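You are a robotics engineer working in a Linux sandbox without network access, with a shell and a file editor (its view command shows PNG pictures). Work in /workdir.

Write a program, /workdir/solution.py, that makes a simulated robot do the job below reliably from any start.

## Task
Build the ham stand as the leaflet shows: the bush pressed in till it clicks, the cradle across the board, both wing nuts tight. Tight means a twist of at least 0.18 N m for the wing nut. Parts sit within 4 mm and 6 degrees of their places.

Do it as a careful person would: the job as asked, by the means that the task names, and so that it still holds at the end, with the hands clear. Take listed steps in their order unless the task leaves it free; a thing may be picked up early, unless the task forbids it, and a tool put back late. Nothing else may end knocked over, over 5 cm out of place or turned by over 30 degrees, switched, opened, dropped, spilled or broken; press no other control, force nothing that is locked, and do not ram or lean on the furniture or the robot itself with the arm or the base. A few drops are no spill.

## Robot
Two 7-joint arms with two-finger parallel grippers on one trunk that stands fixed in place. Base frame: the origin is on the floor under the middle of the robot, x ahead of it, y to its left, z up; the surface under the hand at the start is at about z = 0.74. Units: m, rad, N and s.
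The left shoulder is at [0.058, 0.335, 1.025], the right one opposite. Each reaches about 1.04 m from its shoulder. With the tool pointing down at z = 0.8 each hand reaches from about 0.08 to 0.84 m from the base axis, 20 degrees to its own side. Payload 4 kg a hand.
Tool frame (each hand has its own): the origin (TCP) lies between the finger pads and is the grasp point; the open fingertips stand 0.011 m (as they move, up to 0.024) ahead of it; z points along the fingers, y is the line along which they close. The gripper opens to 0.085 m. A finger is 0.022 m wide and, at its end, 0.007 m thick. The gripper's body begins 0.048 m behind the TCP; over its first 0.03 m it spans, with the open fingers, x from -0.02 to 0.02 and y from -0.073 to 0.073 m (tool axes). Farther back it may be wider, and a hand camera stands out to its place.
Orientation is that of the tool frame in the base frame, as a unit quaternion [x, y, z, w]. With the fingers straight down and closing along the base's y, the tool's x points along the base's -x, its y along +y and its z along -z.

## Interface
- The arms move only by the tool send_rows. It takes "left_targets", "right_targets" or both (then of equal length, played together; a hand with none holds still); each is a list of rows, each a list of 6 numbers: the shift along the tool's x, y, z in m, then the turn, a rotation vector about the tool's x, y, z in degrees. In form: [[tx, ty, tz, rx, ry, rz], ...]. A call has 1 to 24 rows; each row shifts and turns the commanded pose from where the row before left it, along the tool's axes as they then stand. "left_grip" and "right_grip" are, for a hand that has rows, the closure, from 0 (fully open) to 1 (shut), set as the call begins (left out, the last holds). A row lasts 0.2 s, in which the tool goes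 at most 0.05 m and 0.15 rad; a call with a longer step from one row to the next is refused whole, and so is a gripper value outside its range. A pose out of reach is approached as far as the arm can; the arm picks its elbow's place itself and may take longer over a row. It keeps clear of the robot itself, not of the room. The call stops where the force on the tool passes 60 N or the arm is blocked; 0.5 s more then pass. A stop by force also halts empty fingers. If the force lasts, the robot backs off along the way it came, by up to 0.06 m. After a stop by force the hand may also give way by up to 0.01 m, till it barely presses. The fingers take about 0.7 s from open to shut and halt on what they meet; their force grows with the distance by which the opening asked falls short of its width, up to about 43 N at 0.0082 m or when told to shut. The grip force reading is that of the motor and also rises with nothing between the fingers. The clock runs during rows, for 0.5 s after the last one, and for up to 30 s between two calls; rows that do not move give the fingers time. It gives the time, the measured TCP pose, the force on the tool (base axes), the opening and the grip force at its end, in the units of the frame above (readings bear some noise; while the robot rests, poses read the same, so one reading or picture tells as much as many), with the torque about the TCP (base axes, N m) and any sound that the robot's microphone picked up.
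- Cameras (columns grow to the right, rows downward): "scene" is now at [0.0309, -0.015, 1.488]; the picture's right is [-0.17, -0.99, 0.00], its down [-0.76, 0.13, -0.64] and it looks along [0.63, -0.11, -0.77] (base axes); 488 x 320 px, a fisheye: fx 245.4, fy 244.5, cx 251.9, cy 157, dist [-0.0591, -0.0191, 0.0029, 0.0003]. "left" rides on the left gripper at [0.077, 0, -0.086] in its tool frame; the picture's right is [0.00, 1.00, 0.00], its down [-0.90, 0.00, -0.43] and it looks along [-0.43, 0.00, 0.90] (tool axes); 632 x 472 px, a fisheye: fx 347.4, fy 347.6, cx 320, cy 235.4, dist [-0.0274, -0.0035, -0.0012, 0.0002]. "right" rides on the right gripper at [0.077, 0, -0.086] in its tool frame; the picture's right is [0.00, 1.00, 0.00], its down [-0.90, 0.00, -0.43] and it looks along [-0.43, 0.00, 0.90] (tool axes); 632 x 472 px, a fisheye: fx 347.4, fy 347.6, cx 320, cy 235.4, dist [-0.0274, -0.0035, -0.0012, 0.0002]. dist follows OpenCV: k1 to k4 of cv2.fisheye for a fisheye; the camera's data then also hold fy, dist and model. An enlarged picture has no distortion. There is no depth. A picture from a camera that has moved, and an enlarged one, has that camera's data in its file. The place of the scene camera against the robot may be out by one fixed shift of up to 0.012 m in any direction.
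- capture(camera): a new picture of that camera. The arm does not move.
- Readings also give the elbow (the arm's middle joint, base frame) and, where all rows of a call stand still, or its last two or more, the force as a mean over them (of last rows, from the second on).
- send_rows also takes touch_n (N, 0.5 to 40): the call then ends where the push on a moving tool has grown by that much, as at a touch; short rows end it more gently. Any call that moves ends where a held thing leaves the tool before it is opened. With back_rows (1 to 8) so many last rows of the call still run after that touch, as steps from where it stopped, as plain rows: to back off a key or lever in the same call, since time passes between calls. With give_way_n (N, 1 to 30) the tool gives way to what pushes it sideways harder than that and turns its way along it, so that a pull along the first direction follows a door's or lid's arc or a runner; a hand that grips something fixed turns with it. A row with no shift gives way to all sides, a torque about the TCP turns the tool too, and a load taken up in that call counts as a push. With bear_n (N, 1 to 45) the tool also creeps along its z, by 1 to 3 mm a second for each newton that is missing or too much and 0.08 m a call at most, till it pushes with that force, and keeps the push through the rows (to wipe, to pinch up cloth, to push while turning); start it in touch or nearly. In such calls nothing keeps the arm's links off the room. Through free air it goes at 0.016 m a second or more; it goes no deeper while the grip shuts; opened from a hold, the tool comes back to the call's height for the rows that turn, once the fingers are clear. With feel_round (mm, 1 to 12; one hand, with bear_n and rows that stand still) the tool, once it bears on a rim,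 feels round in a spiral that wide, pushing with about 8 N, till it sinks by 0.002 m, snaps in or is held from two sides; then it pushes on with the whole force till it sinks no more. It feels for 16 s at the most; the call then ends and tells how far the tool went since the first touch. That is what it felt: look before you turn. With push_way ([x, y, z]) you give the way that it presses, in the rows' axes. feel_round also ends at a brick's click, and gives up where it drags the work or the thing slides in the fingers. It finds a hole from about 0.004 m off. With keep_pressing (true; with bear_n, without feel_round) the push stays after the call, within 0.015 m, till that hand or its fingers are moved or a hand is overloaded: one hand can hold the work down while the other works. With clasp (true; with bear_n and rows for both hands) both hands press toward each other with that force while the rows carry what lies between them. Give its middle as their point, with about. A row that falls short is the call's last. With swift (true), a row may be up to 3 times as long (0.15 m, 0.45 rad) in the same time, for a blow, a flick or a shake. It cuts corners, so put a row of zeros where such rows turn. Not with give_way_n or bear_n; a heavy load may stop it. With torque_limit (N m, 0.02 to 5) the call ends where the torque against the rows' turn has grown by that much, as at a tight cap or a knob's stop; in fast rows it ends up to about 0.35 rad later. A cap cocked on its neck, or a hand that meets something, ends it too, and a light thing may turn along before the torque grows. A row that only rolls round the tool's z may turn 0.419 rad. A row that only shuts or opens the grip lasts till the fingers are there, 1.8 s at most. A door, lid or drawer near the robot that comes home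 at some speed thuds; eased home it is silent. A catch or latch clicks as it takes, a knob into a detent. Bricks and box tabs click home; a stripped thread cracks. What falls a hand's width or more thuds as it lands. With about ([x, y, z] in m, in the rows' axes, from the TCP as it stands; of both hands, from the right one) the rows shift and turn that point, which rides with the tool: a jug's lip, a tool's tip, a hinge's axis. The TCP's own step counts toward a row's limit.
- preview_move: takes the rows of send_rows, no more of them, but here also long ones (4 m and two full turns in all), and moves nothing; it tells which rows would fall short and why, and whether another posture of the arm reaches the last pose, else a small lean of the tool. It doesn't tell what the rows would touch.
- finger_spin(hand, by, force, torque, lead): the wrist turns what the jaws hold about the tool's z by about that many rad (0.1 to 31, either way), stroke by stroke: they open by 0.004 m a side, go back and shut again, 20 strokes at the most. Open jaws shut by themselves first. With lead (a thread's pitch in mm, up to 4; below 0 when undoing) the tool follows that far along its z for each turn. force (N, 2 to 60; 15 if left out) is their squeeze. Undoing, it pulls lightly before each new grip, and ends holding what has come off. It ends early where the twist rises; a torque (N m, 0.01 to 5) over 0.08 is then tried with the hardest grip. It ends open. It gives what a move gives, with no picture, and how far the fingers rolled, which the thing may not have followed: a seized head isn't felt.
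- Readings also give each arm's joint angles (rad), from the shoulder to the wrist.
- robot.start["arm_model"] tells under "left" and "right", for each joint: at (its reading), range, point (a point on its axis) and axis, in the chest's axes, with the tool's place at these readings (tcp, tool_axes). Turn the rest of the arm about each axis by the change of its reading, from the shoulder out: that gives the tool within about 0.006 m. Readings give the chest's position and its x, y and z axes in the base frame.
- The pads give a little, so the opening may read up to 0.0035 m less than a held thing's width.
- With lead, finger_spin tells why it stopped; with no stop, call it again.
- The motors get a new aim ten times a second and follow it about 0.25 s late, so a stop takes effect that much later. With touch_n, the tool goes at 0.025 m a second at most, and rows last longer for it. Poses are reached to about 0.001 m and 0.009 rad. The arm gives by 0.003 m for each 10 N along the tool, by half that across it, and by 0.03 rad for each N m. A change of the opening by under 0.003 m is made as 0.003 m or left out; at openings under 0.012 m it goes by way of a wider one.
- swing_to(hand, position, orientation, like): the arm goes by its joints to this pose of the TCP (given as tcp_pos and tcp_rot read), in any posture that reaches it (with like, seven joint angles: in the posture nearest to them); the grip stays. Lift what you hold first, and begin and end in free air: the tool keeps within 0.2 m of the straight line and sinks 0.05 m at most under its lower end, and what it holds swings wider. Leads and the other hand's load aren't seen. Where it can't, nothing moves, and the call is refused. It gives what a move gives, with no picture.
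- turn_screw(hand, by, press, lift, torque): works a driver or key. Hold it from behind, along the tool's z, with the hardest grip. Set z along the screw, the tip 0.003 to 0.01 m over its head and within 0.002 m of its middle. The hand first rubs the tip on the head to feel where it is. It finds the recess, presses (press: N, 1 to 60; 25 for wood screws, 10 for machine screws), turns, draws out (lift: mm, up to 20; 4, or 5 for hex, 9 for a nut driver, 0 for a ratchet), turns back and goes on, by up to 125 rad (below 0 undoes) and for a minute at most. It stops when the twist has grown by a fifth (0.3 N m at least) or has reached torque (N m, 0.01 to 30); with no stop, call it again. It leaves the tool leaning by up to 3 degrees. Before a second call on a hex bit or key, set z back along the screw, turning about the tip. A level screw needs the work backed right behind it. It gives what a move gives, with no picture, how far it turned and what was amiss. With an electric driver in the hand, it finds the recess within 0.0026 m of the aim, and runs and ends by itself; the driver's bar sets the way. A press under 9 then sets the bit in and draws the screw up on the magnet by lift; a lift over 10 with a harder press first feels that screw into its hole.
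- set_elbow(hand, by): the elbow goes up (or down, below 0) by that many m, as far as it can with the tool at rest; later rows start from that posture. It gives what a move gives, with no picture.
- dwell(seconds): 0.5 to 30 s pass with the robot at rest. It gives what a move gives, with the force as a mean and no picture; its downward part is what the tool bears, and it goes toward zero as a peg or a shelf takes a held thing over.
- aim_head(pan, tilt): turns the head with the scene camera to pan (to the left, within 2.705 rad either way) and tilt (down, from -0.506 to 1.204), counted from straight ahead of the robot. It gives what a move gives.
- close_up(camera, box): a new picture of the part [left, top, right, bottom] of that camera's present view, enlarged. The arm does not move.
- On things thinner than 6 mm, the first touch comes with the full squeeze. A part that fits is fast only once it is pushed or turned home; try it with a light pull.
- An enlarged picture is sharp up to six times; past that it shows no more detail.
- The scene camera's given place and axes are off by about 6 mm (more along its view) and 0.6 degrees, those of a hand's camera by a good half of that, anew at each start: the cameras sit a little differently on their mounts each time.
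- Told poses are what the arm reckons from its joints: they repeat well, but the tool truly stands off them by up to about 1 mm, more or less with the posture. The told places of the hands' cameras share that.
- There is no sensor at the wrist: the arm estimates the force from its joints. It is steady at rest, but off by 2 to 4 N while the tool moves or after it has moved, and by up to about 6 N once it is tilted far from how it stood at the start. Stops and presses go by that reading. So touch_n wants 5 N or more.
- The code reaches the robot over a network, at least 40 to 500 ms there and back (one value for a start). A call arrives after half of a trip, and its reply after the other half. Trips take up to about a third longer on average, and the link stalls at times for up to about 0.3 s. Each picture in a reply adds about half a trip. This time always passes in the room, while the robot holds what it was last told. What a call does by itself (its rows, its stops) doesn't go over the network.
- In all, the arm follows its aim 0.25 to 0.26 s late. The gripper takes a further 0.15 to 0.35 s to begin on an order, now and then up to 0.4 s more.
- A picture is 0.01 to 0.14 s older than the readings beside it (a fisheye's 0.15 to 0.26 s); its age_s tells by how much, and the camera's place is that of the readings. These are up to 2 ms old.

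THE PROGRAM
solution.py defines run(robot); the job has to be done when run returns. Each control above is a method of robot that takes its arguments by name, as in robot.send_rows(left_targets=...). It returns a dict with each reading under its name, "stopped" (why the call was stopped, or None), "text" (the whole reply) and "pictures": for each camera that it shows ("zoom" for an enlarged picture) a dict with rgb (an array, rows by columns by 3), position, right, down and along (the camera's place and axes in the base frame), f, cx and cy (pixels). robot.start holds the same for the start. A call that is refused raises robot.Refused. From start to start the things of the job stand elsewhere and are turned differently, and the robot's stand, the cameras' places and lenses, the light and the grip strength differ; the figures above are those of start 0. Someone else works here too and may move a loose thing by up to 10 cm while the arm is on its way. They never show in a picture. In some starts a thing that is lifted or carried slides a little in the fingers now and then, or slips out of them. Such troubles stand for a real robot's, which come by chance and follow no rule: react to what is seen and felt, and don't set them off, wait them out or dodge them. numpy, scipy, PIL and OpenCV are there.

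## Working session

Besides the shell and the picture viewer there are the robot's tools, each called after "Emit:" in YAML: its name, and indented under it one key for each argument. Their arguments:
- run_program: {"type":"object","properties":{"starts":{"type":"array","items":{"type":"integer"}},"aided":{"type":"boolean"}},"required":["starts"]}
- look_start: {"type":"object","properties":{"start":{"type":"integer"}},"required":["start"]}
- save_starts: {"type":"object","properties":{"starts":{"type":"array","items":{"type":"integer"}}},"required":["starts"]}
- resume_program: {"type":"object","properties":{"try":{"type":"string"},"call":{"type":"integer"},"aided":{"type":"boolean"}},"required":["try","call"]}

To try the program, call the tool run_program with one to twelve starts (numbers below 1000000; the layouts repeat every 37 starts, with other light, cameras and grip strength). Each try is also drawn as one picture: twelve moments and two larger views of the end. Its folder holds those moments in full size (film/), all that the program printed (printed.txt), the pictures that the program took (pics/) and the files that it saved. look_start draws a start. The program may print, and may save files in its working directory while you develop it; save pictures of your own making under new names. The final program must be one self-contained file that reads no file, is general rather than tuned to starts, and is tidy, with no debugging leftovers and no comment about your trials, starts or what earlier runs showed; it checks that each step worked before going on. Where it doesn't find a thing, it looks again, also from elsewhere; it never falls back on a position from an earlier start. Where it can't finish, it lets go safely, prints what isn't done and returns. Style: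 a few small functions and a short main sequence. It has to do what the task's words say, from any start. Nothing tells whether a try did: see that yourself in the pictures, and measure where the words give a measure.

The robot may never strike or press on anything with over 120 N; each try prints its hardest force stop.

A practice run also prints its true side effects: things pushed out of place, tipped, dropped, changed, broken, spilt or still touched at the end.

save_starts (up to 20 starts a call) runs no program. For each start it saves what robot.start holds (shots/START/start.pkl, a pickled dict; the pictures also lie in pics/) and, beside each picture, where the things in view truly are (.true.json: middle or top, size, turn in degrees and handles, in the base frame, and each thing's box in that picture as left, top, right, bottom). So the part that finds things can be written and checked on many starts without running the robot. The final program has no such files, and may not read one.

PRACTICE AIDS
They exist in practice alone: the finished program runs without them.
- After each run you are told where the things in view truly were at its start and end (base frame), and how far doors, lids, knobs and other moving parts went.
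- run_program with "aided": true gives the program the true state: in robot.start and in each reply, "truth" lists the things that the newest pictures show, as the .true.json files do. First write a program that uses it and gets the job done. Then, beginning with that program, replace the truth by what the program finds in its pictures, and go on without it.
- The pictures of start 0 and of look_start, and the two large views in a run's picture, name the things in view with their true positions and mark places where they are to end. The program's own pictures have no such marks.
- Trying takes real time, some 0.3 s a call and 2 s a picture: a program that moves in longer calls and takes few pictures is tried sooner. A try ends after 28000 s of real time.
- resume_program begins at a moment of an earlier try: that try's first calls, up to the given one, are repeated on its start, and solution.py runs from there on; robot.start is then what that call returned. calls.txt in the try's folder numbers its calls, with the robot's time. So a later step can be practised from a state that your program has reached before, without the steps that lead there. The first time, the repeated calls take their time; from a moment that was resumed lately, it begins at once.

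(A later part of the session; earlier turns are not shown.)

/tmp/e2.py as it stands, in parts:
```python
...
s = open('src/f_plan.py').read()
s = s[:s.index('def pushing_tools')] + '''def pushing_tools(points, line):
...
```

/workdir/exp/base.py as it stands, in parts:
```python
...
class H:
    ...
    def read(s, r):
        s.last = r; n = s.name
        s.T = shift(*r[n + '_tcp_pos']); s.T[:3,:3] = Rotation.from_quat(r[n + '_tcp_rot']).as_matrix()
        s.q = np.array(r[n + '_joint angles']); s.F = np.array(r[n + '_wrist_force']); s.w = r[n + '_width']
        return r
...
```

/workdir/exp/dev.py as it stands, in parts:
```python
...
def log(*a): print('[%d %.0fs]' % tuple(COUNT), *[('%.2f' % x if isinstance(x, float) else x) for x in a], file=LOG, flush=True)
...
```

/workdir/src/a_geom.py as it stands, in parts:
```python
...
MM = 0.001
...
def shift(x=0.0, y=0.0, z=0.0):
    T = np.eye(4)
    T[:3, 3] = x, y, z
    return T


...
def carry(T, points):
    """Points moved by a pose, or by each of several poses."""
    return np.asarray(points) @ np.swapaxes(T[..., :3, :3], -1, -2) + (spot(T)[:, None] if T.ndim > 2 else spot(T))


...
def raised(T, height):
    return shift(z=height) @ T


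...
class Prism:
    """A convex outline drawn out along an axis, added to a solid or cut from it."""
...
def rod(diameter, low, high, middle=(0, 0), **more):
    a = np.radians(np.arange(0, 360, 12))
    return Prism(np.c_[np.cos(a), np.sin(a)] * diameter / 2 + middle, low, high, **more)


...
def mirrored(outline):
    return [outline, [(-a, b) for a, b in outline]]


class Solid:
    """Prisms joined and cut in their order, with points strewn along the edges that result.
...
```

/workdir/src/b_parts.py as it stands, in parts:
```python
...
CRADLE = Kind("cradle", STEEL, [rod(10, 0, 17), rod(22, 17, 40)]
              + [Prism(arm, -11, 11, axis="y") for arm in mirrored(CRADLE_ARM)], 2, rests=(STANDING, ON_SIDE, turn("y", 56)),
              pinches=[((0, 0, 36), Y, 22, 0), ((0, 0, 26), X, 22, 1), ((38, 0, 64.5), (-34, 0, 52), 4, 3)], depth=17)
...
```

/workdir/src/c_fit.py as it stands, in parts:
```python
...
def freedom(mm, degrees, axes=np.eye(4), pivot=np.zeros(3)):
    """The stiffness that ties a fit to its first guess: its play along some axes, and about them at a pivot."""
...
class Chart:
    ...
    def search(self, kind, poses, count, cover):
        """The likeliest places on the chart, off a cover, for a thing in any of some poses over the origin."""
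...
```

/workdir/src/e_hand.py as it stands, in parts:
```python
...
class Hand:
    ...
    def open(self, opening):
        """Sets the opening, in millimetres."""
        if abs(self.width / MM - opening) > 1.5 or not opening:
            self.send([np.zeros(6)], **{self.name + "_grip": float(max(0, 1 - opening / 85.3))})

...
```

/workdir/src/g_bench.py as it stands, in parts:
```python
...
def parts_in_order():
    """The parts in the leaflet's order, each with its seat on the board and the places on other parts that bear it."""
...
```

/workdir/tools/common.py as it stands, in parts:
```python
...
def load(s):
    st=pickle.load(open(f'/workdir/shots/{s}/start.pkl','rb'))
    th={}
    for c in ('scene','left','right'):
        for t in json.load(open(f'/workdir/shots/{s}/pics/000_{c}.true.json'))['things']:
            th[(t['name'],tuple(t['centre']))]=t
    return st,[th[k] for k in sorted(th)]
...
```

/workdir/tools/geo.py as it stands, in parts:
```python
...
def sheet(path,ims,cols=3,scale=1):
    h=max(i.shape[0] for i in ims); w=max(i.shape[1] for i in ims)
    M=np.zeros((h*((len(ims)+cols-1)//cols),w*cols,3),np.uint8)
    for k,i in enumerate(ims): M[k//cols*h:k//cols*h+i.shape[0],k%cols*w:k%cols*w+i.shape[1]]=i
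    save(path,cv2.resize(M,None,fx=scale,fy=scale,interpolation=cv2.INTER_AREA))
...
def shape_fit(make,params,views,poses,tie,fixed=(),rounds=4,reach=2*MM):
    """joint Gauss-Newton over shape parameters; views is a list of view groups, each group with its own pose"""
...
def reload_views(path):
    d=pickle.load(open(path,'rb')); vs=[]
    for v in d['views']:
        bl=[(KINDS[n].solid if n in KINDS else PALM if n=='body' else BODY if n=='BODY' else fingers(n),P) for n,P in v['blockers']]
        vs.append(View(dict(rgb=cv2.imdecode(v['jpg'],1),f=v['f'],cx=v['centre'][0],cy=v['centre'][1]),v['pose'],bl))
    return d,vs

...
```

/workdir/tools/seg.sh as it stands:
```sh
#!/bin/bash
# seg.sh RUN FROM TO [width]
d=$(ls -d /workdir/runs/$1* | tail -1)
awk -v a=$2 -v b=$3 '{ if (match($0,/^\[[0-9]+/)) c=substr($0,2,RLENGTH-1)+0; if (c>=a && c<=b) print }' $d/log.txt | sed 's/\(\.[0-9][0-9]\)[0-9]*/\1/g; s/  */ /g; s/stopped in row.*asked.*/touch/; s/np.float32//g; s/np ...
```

```bash
cd /workdir && ls runs/039_start15/ | grep -v state; ls runs/039_start15/pics | head -5; ls runs/039_start15/pics | wc -l; find runs/039_start15 -name "v1[01]*" | head; cat exp/r1.py | head -120
```

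```text
calls.txt
film
film.png
log.txt
pics
printed.txt
solution.py
v001.pkl
v001_big.jpg
v002.pkl
v002_big.jpg
v003.pkl
v003_big.jpg
v004.pkl
v004_big.jpg
v005.pkl
v005_flat.jpg
v006.pkl
v006_flat.jpg
v007.pkl
v007_measure.jpg
v008.pkl
v008_measure.jpg
v009.pkl
v009_measure.jpg
v010.pkl
v010_measure.jpg
v011.pkl
v011_measure.jpg
v012.pkl
v012_measure.jpg
v013.pkl
v013_measure.jpg
v014.pkl
v014_measure.jpg
v015.pkl
v015_measure.jpg
v016.pkl
v016_measure.jpg
v017.pkl
v017_measure.jpg
v018.pkl
v018_measure.jpg
v019.pkl
v019_measure.jpg
v020.pkl
v020_measure.jpg
v021.pkl
v021_measure.jpg
v022.pkl
v022_measure.jpg
v023.pkl
v023_measure.jpg
v024.pkl
v024_measure.jpg
v025.pkl
v025_measure.jpg
v026.pkl
v026_measure.jpg
v027.pkl
v027_measure.jpg
v028.pkl
v028_measure.jpg
v029.pkl
v029_measure.jpg
v030.pkl
v030_flat.jpg
v031.pkl
v031_measure.jpg
v032.pkl
v032_measure.jpg
v033.pkl
v033_measure.jpg
v034.pkl
v034_measure.jpg
v035.pkl
v035_measure.jpg
v036.pkl
v036_measure.jpg
v037.pkl
v037_measure.jpg
v038.pkl
v038_measure.jpg
v039.pkl
v039_measure.jpg
v040.pkl
v040_measure.jpg
v041.pkl
v041_measure.jpg
v042.pkl
v042_measure.jpg
v043.pkl
v043_measure.jpg
v044.pkl
v044_measure.jpg
v045.pkl
v045_measure.jpg
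v046.pkl
v046_measure.jpg
v047.pkl
v047_measure.jpg
v048.pkl
v048_measure.jpg
v049.pkl
v049_measure.jpg
v050.pkl
v050_measure.jpg
v051.pkl
v051_measure.jpg
v052.pkl
v052_measure.jpg
v053.pkl
v053_measure.jpg
v054.pkl
v054_measure.jpg
v055.pkl
v055_measure.jpg
v056.pkl
v056_measure.jpg
v057.pkl
v057_measure.jpg
v058.pkl
v058_measure.jpg
v059.pkl
v059_measure.jpg
v060.pkl
v060_measure.jpg
v061.pkl
v061_measure.jpg
v062.pkl
v062_measure.jpg
v063.pkl
v063_measure.jpg
v064.pkl
v064_measure.jpg
v065.pkl
v065_measure.jpg
v066.pkl
v066_measure.jpg
v067.pkl
v067_measure.jpg
v068.pkl
v068_measure.jpg
v069.pkl
v069_measure.jpg
v070.pkl
v070_measure.jpg
v071.pkl
v071_measure.jpg
v072.pkl
v072_measure.jpg
v073.pkl
v073_measure.jpg
v074.pkl
v074_measure.jpg
v075.pkl
v075_measure.jpg
v076.pkl
v076_measure.jpg
v077.pkl
v077_measure.jpg
v078.pkl
v078_measure.jpg
v079.pkl
v079_measure.jpg
v080.pkl
v080_measure.jpg
v081.pkl
v081_measure.jpg
v082.pkl
v082_measure.jpg
v083.pkl
v083_measure.jpg
v084.pkl
v084_measure.jpg
v085.pkl
v085_measure.jpg
v086.pkl
v086_measure.jpg
v087.pkl
v087_measure.jpg
v088.pkl
v088_measure.jpg
v089.pkl
v089_measure.jpg
v090.pkl
v090_measure.jpg
v091.pkl
v091_measure.jpg
v092.pkl
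v092_measure.jpg
v093.pkl
v093_load.jpg
v094.pkl
v094_load.jpg
v095.pkl
v095_board.jpg
v096.pkl
v096_seated.jpg
v097.pkl
v097_measure.jpg
v098.pkl
v098_measure.jpg
v099.pkl
v099_load.jpg
v100.pkl
v100_load.jpg
v101.pkl
v101_board.jpg
v102.pkl
v102_seated.jpg
v103.pkl
v103_measure.jpg
v104.pkl
v104_load.jpg
v105.pkl
v105_measure.jpg
v106.pkl
v106_measure.jpg
v107.pkl
v107_measure.jpg
v108.pkl
v108_measure.jpg
v109.pkl
v109_measure.jpg
v110.pkl
v110_measure.jpg
v111.pkl
v111_measure.jpg
v112.pkl
v112_measure.jpg
v113.pkl
v113_measure.jpg
v114.pkl
v114_measure.jpg
v115.pkl
v115_measure.jpg
v116.pkl
v116_measure.jpg
v117.pkl
v117_measure.jpg
v118.pkl
v118_measure.jpg
v119.pkl
v119_measure.jpg
v120.pkl
v120_measure.jpg
v121.pkl
v121_measure.jpg
v122.pkl
v122_measure.jpg
v123.pkl
v123_measure.jpg
v124.pkl
v124_measure.jpg
v125.pkl
v125_measure.jpg
v126.pkl
v126_measure.jpg
v127.pkl
v127_load.jpg
v128.pkl
v128_measure.jpg
v129.pkl
v129_load.jpg
v130.pkl
v130_load.jpg
v131.pkl
v131_bearer.jpg
v132.pkl
v132_seated.jpg
v133.pkl
v133_measure.jpg
v134.pkl
v134_measure.jpg
v135.pkl
v135_measure.jpg
v136.pkl
v136_measure.jpg
v137.pkl
v137_load.jpg
v138.pkl
v138_load.jpg
v139.pkl
v139_board.jpg
v140.pkl
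v140_seated.jpg
v141.pkl
v141_measure.jpg
v142.pkl
v142_measure.jpg
v143.pkl
v143_measure.jpg
v144.pkl
v144_measure.jpg
v145.pkl
v145_load.jpg
v146.pkl
v146_measure.jpg
v147.pkl
v147_measure.jpg
v148.pkl
v148_load.jpg
v149.pkl
v149_load.jpg
v150.pkl
v150_board.jpg
v151.pkl
v151_seated.jpg
v152.pkl
v152_measure.jpg
v153.pkl
v153_load.jpg
v154.pkl
v154_load.jpg
v155.pkl
v155_bearer.jpg
v156.pkl
v156_bearer.jpg
v157.pkl
v157_seated.jpg
v158.pkl
v158_measure.jpg
v159.pkl
v159_load.jpg
v160.pkl
v160_load.jpg
v161.pkl
v161_bearer.jpg
v162.pkl
v162_bearer.jpg
v163.pkl
v163_seated.jpg
v164.pkl
v164_measure.jpg
v165.pkl
v165_load.jpg
v166.pkl
v166_load.jpg
v167.pkl
v167_bearer.jpg
v168.pkl
v168_seated.jpg
v169.pkl
v169_measure.jpg
v170.pkl
v170_load.jpg
v171.pkl
v171_load.jpg
v172.pkl
v172_bearer.jpg
v173.pkl
v173_seated.jpg
v174.pkl
v174_measure.jpg
v175.pkl
v175_load.jpg
v176.pkl
v176_measure.jpg
v177.pkl
v177_load.jpg
v178.pkl
v178_load.jpg
v179.pkl
v179_bearer.jpg
v180.pkl
v180_bearer.jpg
v181.pkl
v181_seated.jpg
v182.pkl
v182_measure.jpg
v183.pkl
v183_measure.jpg
v184.pkl
v184_measure.jpg
v185.pkl
v185_measure.jpg
v186.pkl
v186_measure.jpg
v187.pkl
v187_measure.jpg
v188.pkl
v188_measure.jpg
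v189.pkl
v189_measure.jpg
v190.pkl
v190_measure.jpg
v191.pkl
v191_measure.jpg
v192.pkl
v192_measure.jpg
v193.pkl
v193_measure.jpg
v194.pkl
v194_load.jpg
v195.pkl
v195_load.jpg
v196.pkl
v196_bearer.jpg
v197.pkl
v197_seated.jpg
v198.pkl
v198_nut.jpg
v199.pkl
v199_nut.jpg
v200.pkl
v200_nut.jpg
v201.pkl
v201_nut.jpg
v202.pkl
v202_nut.jpg
v203.pkl
v203_nut.jpg
v204.pkl
v204_nut.jpg
v205.pkl
v205_nut.jpg
v206.pkl
v206_nut.jpg
v207.pkl
v207_nut.jpg
v208.pkl
v208_nut.jpg
v209.pkl
v209_nut.jpg
v210.pkl
v210_nut.jpg
v211.pkl
v211_nut.jpg
v212.pkl
v212_nut.jpg
v213.pkl
v213_bar.jpg
v214.pkl
v214_measure.jpg
v215.pkl
v215_measure.jpg
v216.pkl
v216_measure.jpg
v217.pkl
v217_measure.jpg
v218.pkl
v218_measure.jpg
v219.pkl
v219_measure.jpg
v220.pkl
v220_load.jpg
v221.pkl
v221_measure.jpg
v222.pkl
v222_measure.jpg
v223.pkl
v223_measure.jpg
v224.pkl
v224_measure.jpg
v225.pkl
v225_measure.jpg
v226.pkl
v226_measure.jpg
v227.pkl
v227_measure.jpg
v228.pkl
v228_measure.jpg
v229.pkl
v229_measure.jpg
v230.pkl
v230_measure.jpg
v231.pkl
v231_measure.jpg
v232.pkl
v232_measure.jpg
v233.pkl
v233_load.jpg
v234.pkl
v234_load.jpg
v235.pkl
v235_bearer.jpg
v236.pkl
v236_seated.jpg
v237.pkl
v237_nut.jpg
v238.pkl
v238_nut.jpg
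v239.pkl
v239_nut.jpg
v240.pkl
v240_nut.jpg
v241.pkl
v241_nut.jpg
v242.pkl
v242_nut.jpg
v243.pkl
v243_nut.jpg
v244.pkl
v244_nut.jpg
v245.pkl
v245_nut.jpg
v246.pkl
v246_nut.jpg
v247.pkl
v247_nut.jpg
v248.pkl
v248_nut.jpg
v249.pkl
v249_nut.jpg
v250.pkl
v250_nut.jpg
v251.pkl
v251_nut.jpg
v252.pkl
v252_nut.jpg
v253.pkl
v253_nut.jpg
v254.pkl
v254_bar.jpg
v255.pkl
v255_measure.jpg
v256.pkl
v256_board.jpg
v257.pkl
v257_measure.jpg
v258.pkl
v258_bearer.jpg
v259.pkl
v259_measure.jpg
v260.pkl
v260_load.jpg
v261.pkl
v261_load.jpg
v262.pkl
v262_board.jpg
v263.pkl
v263_seated.jpg
v264.pkl
v264_measure.jpg
v265.pkl
v265_board.jpg
v266.pkl
v266_measure.jpg
v267.pkl
v267_bearer.jpg
000_left.json
000_left.png
000_right.json
000_right.png
000_scene.json
446
runs/039_start15/v116.pkl
runs/039_start15/v102_seated.jpg
runs/039_start15/v110_measure.jpg
runs/039_start15/v117.pkl
runs/039_start15/v113_measure.jpg
runs/039_start15/v106.pkl
runs/039_start15/v119_measure.jpg
runs/039_start15/v118.pkl
runs/039_start15/v104_load.jpg
runs/039_start15/v108_measure.jpg
RESUME = None
_advance = advance
def advance(bench, part):
    save_state(bench, part.kind.name); return _advance(bench, part)
def run(robot):
    global print
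    robot = Proxy(robot); print = lambda *a, **k: _print(*a, **k) if k else None
    try:
        if RESUME: bench = load_state(robot, RESUME); bench.stocked = True
        else:
            bench = Bench(robot); bench.first = robot.start
        if 'hook' in globals(): hook(bench)
        build(bench)
        log('DONE', [p.kind.name for p in bench.undone])
    except Exception:
        log(traceback.format_exc())
_print = print
```

```bash
cd /workdir && python3 -c "
import cv2,numpy as np
ims=[cv2.imread('runs/039_start15/%s_measure.jpg'%v) for v in ('v109','v115','v125')]
w=max(i.shape[1] for i in ims)
ims=[cv2.resize(i,None,fx=1100/i.shape[1],fy=1100/i.shape[1]) for i in ims]
cv2.imwrite('view/a.png',np.vstack(ims))"
```

```text
(no output)
```

View /workdir/view/a.png

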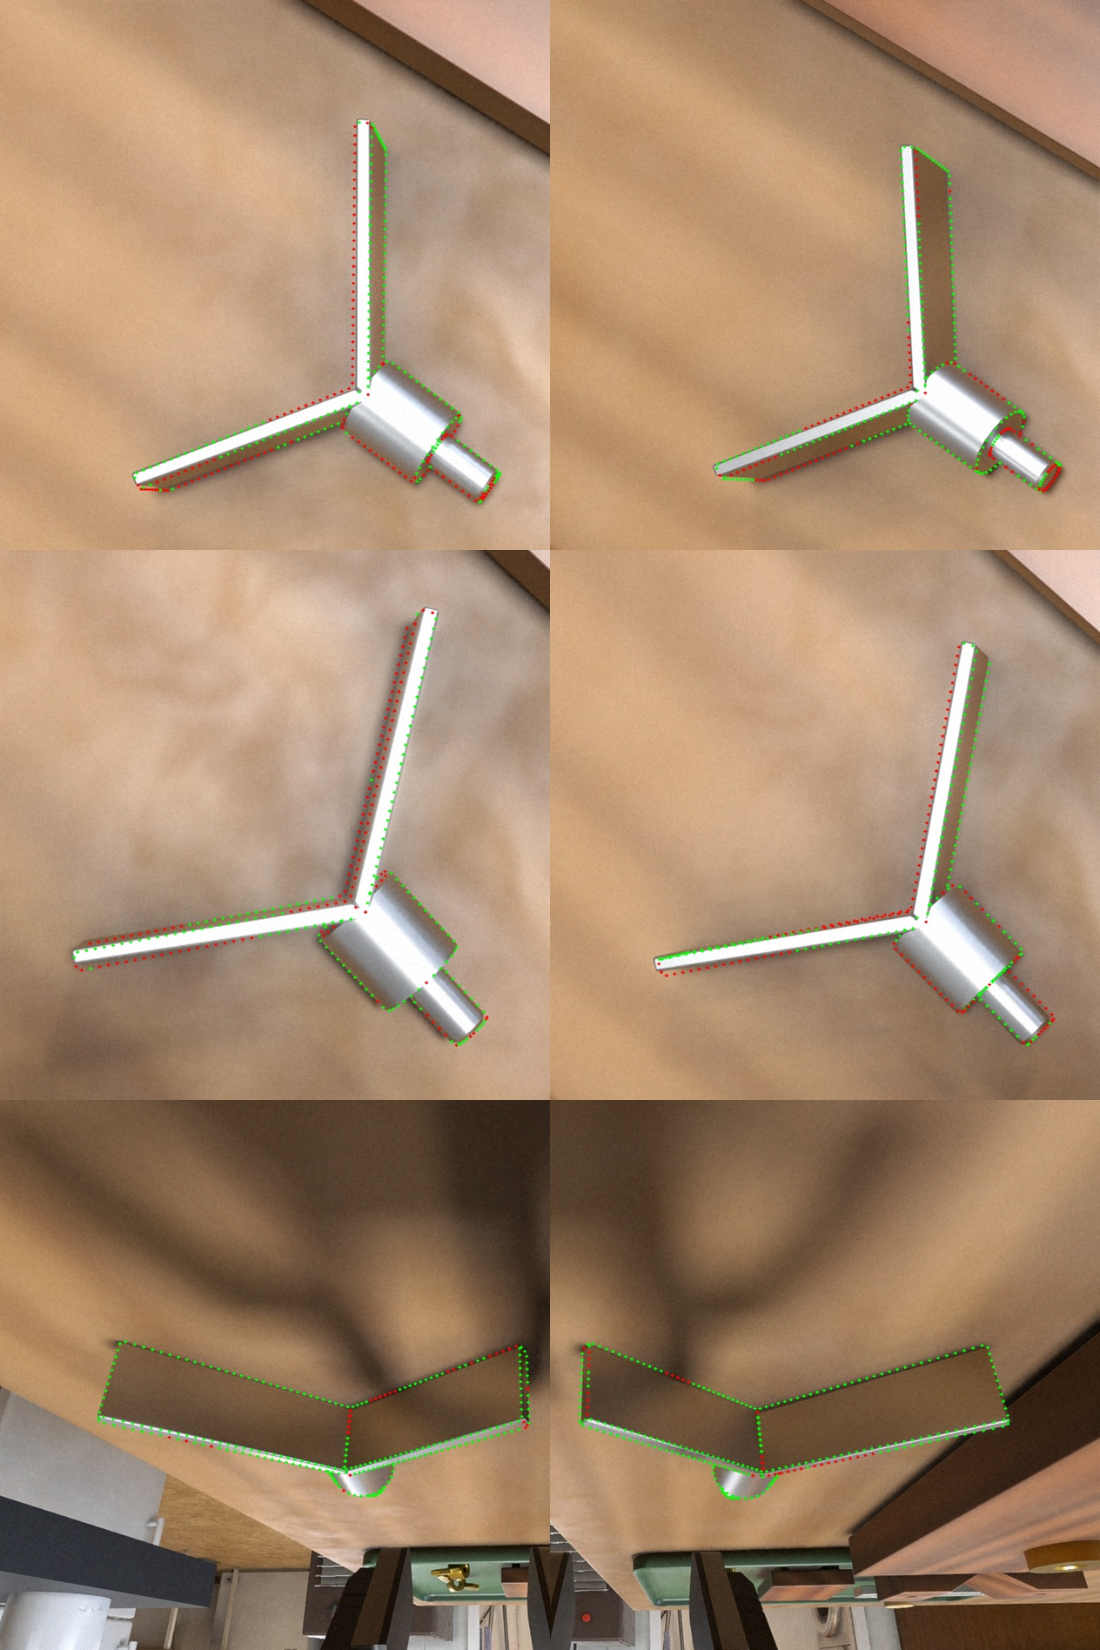

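```bash
cd /workdir && cat > /tmp/cf.py <<'EOF'
exec(open('tools/geo.py').read())
def make(z0,ang,L,th,w,hr,hb,ht,pr,p0):
    a=np.radians(ang); d=np.array([np.cos(a),np.sin(a)]); n=np.array([np.sin(a),-np.cos(a)])
    A=np.array([0,z0]); B=A+L*d; C=B+th*n; D=np.array([0,z0-th/np.cos(a)])
    return Solid([rod(2*pr,p0,hb),rod(2*hr,hb,ht)]+[Prism(arm,-w/2,w/2,axis='y') for arm in mirrored([tuple(A),tuple(B),tuple(C),tuple(D)])],2)
vs=[];ps=[]
for n in ('v109','v115','v119','v123','v125','v103','v128','v132'):
    d,v=reload_views('runs/039_start15/%s.pkl'%n); print(n,d.keys()); 
    for x in v: x.blockers=[(s,P) for s,P in x.blockers if s is not CRADLE.solid]
    vs.append(v); ps.append(d['T'])
P=dict(z0=41.7,ang=33.3,L=62,th=3.6,w=22,hr=11,hb=17,ht=40,pr=5,p0=0)
ims=shape_fit(make,P,vs,ps,freedom(2,1.5),fixed=('hb',),rounds=6,reach=2*MM)
sheet('view/a.png',ims[:12],4,0.6)
EOF
time python3 /tmp/cf.py
```

```text
v109 dict_keys(['tag', 'kind', 'T', 'guess', 'match', 'views'])
v115 dict_keys(['tag', 'kind', 'T', 'guess', 'match', 'views'])
v119 dict_keys(['tag', 'kind', 'T', 'guess', 'match', 'views'])
v123 dict_keys(['tag', 'kind', 'T', 'guess', 'match', 'views'])
v125 dict_keys(['tag', 'kind', 'T', 'guess', 'match', 'views'])
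v103 dict_keys(['tag', 'kind', 'T', 'guess', 'match', 'views'])
v128 dict_keys(['tag', 'kind', 'T', 'guess', 'match', 'views'])
v132 dict_keys(['tag', 'kind', 'T', 'guess', 'match', 'views'])
{'z0': '40.24±0.05', 'ang': '34.14±0.03', 'L': '62.77±0.04', 'th': '3.01±0.02', 'w': '21.49±0.03', 'hr': '11.05±0.03', 'ht': '39.09±0.06', 'pr': '4.95±0.05', 'p0': '0.98±0.06'}
   match 0.84 d [-0.  -0.   1.9] [-0.61 -0.34 -0.26]
   match 0.88 d [-0.3 -0.1  5.3] [-4.1  -0.67 -0.67]
   match 0.90 d [-0.2  0.6  1.9] [-0.44 -0.05 -0.45]
   match 0.90 d [-0.2  0.5  2.1] [-0.52 -0.02 -0.43]
   match 0.76 d [0.2 0.5 0.4] [-0.4  -0.48  0.13]
   match 0.97 d [-0.1 -0.   1.5] [-0.31 -0.38 -0.22]
   match 0.94 d [ 0.2 -0.   2.1] [-0.15 -0.07  0.11]
   match 0.92 d [ 0.2 -0.8  1. ] [-1.12 -0.22  0.26]
real	0m20.055s
user	0m22.697s
sys	0m0.404s
```

```bash
cd /workdir && cat > /tmp/cf.py <<'EOF'
exec(open('tools/geo.py').read())
def make(z0,ang,L,th,w,hr,hb,ht,pr,p0):
    a=np.radians(ang); d=np.array([np.cos(a),np.sin(a)]); n=np.array([np.sin(a),-np.cos(a)])
    A=np.array([0,z0]); B=A+L*d; C=B+th*n; D=np.array([0,z0-th/np.cos(a)])
    make.arm=[A,B,C,D]
    return Solid([rod(2*pr,p0,hb),rod(2*hr,hb,ht)]+[Prism(arm,-w/2,w/2,axis='y') for arm in mirrored([tuple(A),tuple(B),tuple(C),tuple(D)])],2)
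vs=[];ps=[]
for n in ('v109','v115','v119','v123','v125','v103','v128','v132','v130'):
    d,v=reload_views('runs/039_start15/%s.pkl'%n)
    for x in v: x.blockers=[(s,P) for s,P in x.blockers if s is not CRADLE.solid]
    T=d['T']
    if n in('v109','v115','v119','v123'): T=raised(T,1.9*MM)
    vs.append(v); ps.append(T@shift(z=1*MM))
P=dict(z0=39.25,ang=34.14,L=62.8,th=3,w=21.8,hr=11,hb=16,ht=38,pr=5,p0=0)
ims=shape_fit(make,P,vs,ps,freedom(1.5,0.7),fixed=('hb',),rounds=5,reach=1*MM)
print(np.array(make.arm))
sheet('view/a.png',ims[:18],6,0.45)
EOF
time python3 /tmp/cf.py
```

```text
{'z0': '39.32±0.04', 'ang': '34.17±0.03', 'L': '62.73±0.03', 'th': '3.08±0.02', 'w': '21.50±0.03', 'hr': '11.07±0.03', 'ht': '38.09±0.06', 'pr': '5.07±0.04', 'p0': '-0.07±0.06'}
   match 0.84 d [-0.  -0.1 -0.1] [-0.57 -0.35 -0.26]
   match 0.88 d [-0.2  0.2  2. ] [-1.62  1.76 -0.45]
   match 0.91 d [-0.2  0.5 -0.1] [-0.37 -0.05 -0.45]
   match 0.90 d [-0.2  0.5  0.1] [-0.46 -0.   -0.44]
   match 0.76 d [0.1 0.5 0.3] [-0.21 -0.35  0.05]
   match 0.96 d [-0.1  0.   1.4] [-0.29 -0.37 -0.2 ]
   match 0.93 d [ 0.1 -0.   2. ] [-0.17 -0.05  0.08]
   match 0.92 d [ 0.2 -0.8  0.9] [-1.08 -0.23  0.29]
   match 0.86 d [-0.3  0.2  0.7] [-0.53  0.05 -0.19]
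[[ 0.    39.316]
 [51.904 74.544]
 [53.633 71.998]
 [ 0.    35.596]]
real	0m19.520s
user	0m21.847s
sys	0m0.388s
```

View /workdir/view/a.png

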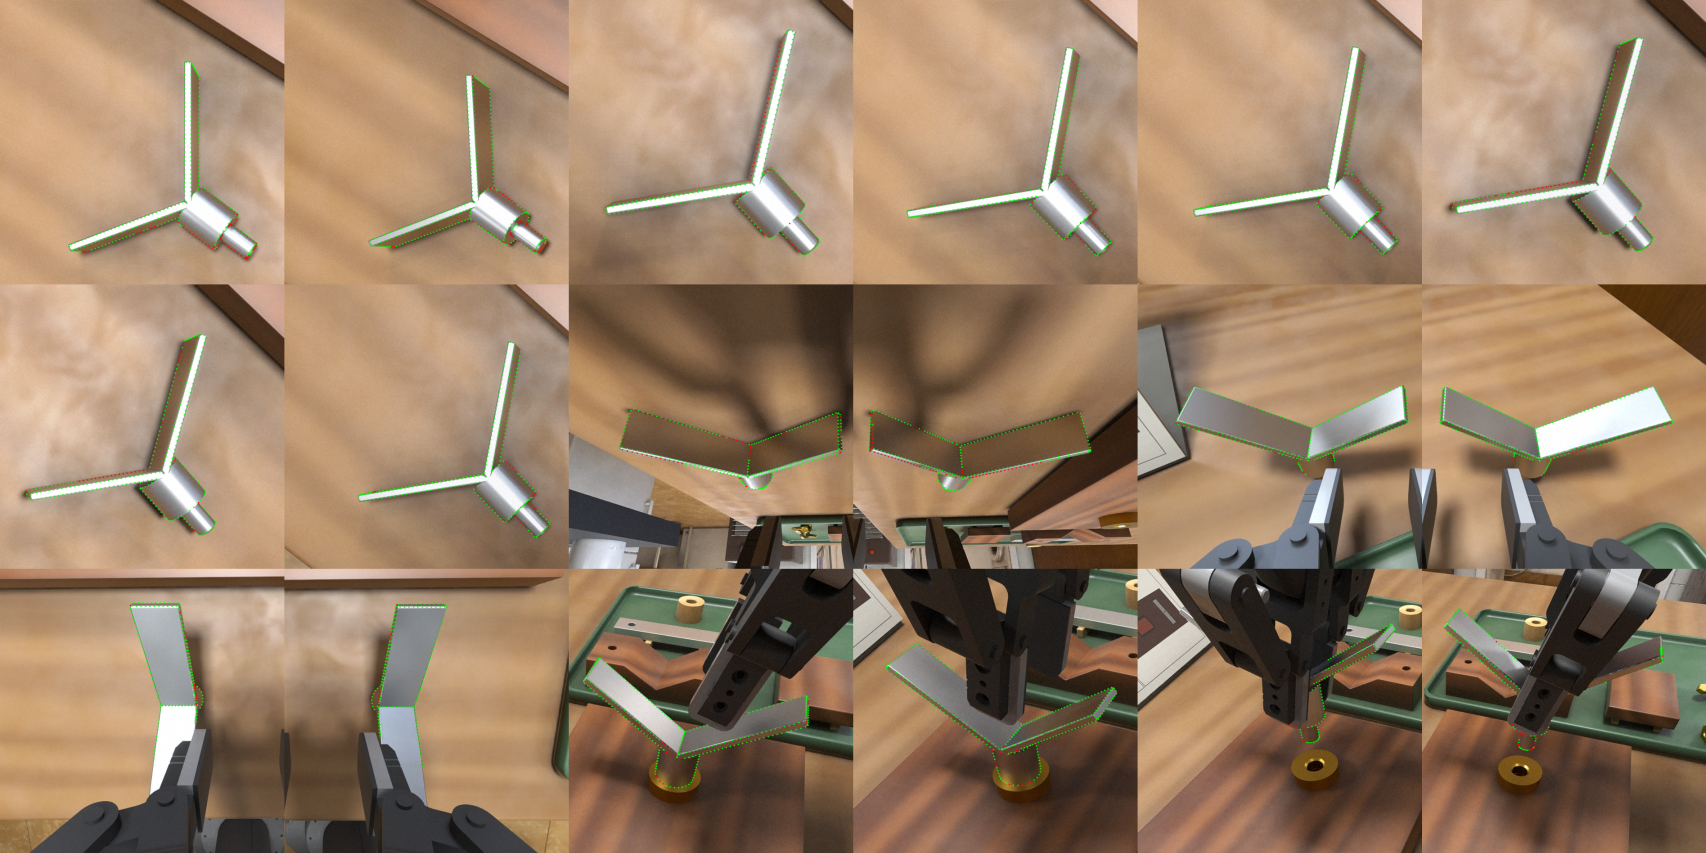

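```bash
cd /workdir && sed -n 222,240p runs/039_start15/calls.txt | cut -c1-330; sed -n 292,299p runs/039_start15/calls.txt | cut -c1-330; grep -h "plan .* False" runs/03[3-9]*/log.txt | awk '{print $4,$5,$6}' | sort | uniq -c
```

```text
222 547.4 s send_rows
223 550.1 s send_rows
224 551.6 s dwell
225 552.0 s close_up
226 554.3 s send_rows
227 555.8 s send_rows
228 557.5 s send_rows
229 559.4 s send_rows
230 561.6 s send_rows
231 567.7 s swing_to
232 569.2 s send_rows
233 570.6 s send_rows
234 572.1 s dwell
235 572.6 s close_up
236 574.8 s send_rows
237 576.4 s dwell
238 576.9 s close_up
239 582.5 s send_rows
240 584.2 s send_rows
292 738.1 s dwell
293 738.6 s close_up
294 740.7 s send_rows
295 742.3 s send_rows
296 744.0 s send_rows
297 745.7 s send_rows
298 747.5 s send_rows
299 751.7 s swing_to
      7 bar right 22
     11 brace right 79
      1 cradle left 22
      1 cradle right 22
      4 saddle right 50
      1 sleeve left 15
      2 sleeve left 30
     18 upright left 56
      1 upright right 56
      1 wing nut left
      8 wing nut right
```

```bash
cd /workdir && cat > /tmp/st.py <<'EOF'
exec(open('tools/geo.py').read())
import os,re
# which rests were used at stops
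for d in sorted(glob.glob('runs/03[3-9]*')):
    if not os.path.exists(d+'/log.txt'): continue
    L=open(d+'/log.txt').read().split('\n')
    out=[]
    for i,l in enumerate(L):
        m=re.search(r'plan (.*) (left|right) \S+ \d+ False',l)
        if m:
            nxt=[re.match(r'\[(\d+)',x).group(1) for x in L[i+1:] if 'STATE' in x]
            if not nxt: continue
            try: st=pickle.load(open(d+'/state_%s.pkl'%nxt[0],'rb'))
            except Exception as e: continue
            b=parts_in_order(); th=st['things'][5:5+len(b)]
            for p,(P,f,g) in zip(b,th):
                if P is not None and p.kind.name==m.group(1) and not f and abs(carry(P,p.kind.solid.middle)[0]-st['things'][0][0][0,3]+0.15)<0.01 and abs(P[1,3])<0.25:
                    out.append((m.group(1),np.round(P[2,:3],1).tolist()))
    print(d[5:],out)
EOF
python3 /tmp/st.py
```

```text
033_start0 []
033_start4 []
033_start6 [('bar', [0.0, 0.0, -1.0])]
034_start1 [('upright', [0.0, 0.0, 1.0]), ('upright', [0.0, 0.0, 1.0]), ('brace', [0.0, -0.0, -1.0]), ('saddle', [-0.0, 0.0, 1.0]), ('bar', [0.0, 0.0, -1.0]), ('wing nut', [-0.0, 1.0, 0.0]), ('wing nut', [-0.3, 1.0, 0.0])]
034_start2 [('upright', [-0.0, 0.0, 1.0]), ('brace', [-0.0, 0.0, 1.0])]
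034_start7 [('upright', [-0.0, 0.0, 1.0]), ('brace', [0.0, -0.0, -1.0])]
035_start7 []
036_start7 []
038_start10 [('upright', [0.0, 0.0, 1.0]), ('brace', [-0.0, 0.0, 1.0])]
038_start11 [('upright', [-0.0, 0.0, 1.0]), ('brace', [0.0, 0.0, 1.0]), ('bar', [-0.0, 0.0, -1.0]), ('wing nut', [0.0, 1.0, -0.0])]
038_start12 [('upright', [0.0, -0.0, 1.0]), ('brace', [-0.0, 0.0, 1.0]), ('wing nut', [-0.0, 1.0, -0.0])]
039_start13 [('upright', [0.0, -0.0, 1.0]), ('upright', [0.0, 0.0, 1.0]), ('brace', [-0.0, 0.0, -1.0]), ('bar', [0.0, -0.0, -1.0]), ('wing nut', [-0.0, 1.0, -0.0])]
039_start14 [('upright', [-0.0, 0.0, 1.0]), ('brace', [-0.0, -0.0, 1.0]), ('wing nut', [-0.0, 1.0, -0.0])]
039_start15 [('cradle', [0.0, -0.0, 1.0]), ('cradle', [0.0, -0.0, 1.0]), ('upright', [-0.0, -0.0, 1.0]), ('bar', [0.0, -0.0, -1.0]), ('wing nut', [-0.0, 1.0, 0.0])]
```

```bash
cd /workdir && tools/seg.sh 039_start15 1005 1081 200; grep -h "measure dish\|measure cradle" runs/039_start1[34]/log.txt | tail -8 | cut -c1-200; python3 -c "
import cv2,numpy as np
ims=[cv2.imread('runs/039_start15/%s.jpg'%v) for v in ('v255_measure','v256_board','v264_measure')]
ims=[cv2.resize(i,None,fx=1100/i.shape[1],fy=1100/i.shape[1]) for i in ims]
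cv2.imwrite('view/a.png',np.vstack(ims))"
```

```text
[1011 2456s] v253 nut wing nut match 0.93 moved [-0.54 -1.4 -0.81] [0.05 0.02 -11.39] at [679.8 253.5 971.1]
[1011 2456s] v254 bar bar match 1.00 moved [0.27 -0.86 -1.33] [0.32 0.67 0.81] at [724.8 252.6 969.7] 1.41
[1020 2476s] v255 measure dish match 0.86 moved [3.97 2.19 -4.17] [-0.14 -0.69 -0.12] at [729.8 130.2 759.3]
[1020 2476s] v256 board board match 0.91 moved [-0.33 1.29 0.13] [-0. 0.08 -0.04] at [725.4 119.7 767.1]
[1027 2488s] v257 measure cradle match 0.72 moved [-1.35 -2.41 0.87] [-0.78 0.05 -0.34] at [724.1 -5.3 759.7]
[1027 2488s] v258 bearer bush match 0.94 moved [-0.92 -2.21 0.66] [-0.08 -0.03 0.01] at [724.2 -5.7 754.2]
[1027 2488s] span 0.00 [[-1.46 -0.33 1.19]]
[1027 2488s] STATE dish ['721', '586'] cpu 406
[1027 2488s] plan dish left 56 197 True 2.39 0.03 0.00
[1035 2505s] v259 measure dish match 0.90 moved [-3.99 -1.42 3.46] [-0. 0.03 -0.01] at [725.5 130.1 762.8]
[1038 2513s] gripped 56.20 56 [-0.21 -0.08 0.28 0.01 -0.01 0.25] [-0.5 -0.4 1.6]
[1042 2518s] v260 load dish match 0.94 moved [0.06 0.42 -0.2] [-0.76 -0.06 -0.01] at [725.4 129. 786.3] ((0.94), (98.49)) ((0.93), (96.75))
[1049 2535s] v261 load dish match 0.77 moved [-0.43 -1.95 0.03] [0.36 0.44 0.25] at [724.8 127.1 786.3] ((0.76), (128.99)) ((0.77), (131.69))
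[1049 2535s] v262 board board match 0.81 moved [-0.1 1.6 0.1] [-0.03 0.06 0.4] at [725.3 121.3 767.1]
[1054 2548s] peck [0. 0. 0.] [0.15 -0.44 2.71 0.03 -0.08 -0.16] [-1.4 0.1 2.1] touch
[1055 2549s] down [0.32 -0.46 2.2 -0.37 0.17 -0.25] [-3. 0.1 8.3] None
[1063 2561s] v263 seated dish match 0.79 moved [-0.12 -1.21 2.4] [-1.13 0.79 -0.54] at [724.9 129.9 763.]
[1072 2581s] v264 measure dish match 0.87 moved [0.66 -2.23 -0.] [1.16 -0.85 0.14] at [725.7 127.9 763.]
[1072 2581s] v265 board board match 0.97 moved [-0.17 -2.16 0.77] [-0.02 0.02 -0.25] at [725.1 119.2 767.8]
[1079 2594s] v266 measure cradle match 0.76 moved [0.87 -0.82 0.09] [-0.01 -0. -0.43] at [725. -6.7 759.7]
[1079 2594s] v267 bearer bush match 0.94 moved [0.62 -0.38 -0.01] [0.28 0.26 -0.01] at [724.8 -6.6 754.2]
[1079 2594s] span 0.00 [[-0.79 -0.77 1.18]]
[1081 2601s] DONE []
[72 148s] v035 measure cradle match 0.76 moved [-0.9   0.47  1.29] [-0.38 -0.67  0.09] at [ 739.1 -414.6  743.3]
[75 151s] v036 measure cradle match 0.74 moved [0.22 0.09 0.12] [ 0.    0.02 -0.04] at [ 739.3 -414.5  743.5]
[87 169s] v041 measure dish match 0.85 moved [-0.04 -0.26 -2.36] [-0.31  0.29  0.13] at [ 536.5 -415.5  743.4]
[90 173s] v042 measure dish match 0.76 moved [-0.53  1.4   0.44] [ 0.    0.03 -0.07] at [ 536.  -414.1  743.9]
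[123 251s] v065 measure dish match 0.85 moved [-0.07 -2.56  0.69] [ 0.01 -0.03  0.01] at [ 535.9 -416.7  744.6]
[201 396s] v076 measure cradle match 0.75 moved [-2.63 -0.72  0.11] [-0.01 -0.05  0.12] at [ 736.7 -415.2  743.6]
[897 1830s] v191 measure dish match 0.79 moved [-0.69  0.8   0.3 ] [ 0.12 -0.95 -0.37] at [626.2 -21.7 763.1]
[904 1840s] v193 measure cradle match 0.76 moved [ 3.53 -2.57  1.43] [-0.28 -0.59  0.42] at [ 625.5 -155.5  760. ]
```

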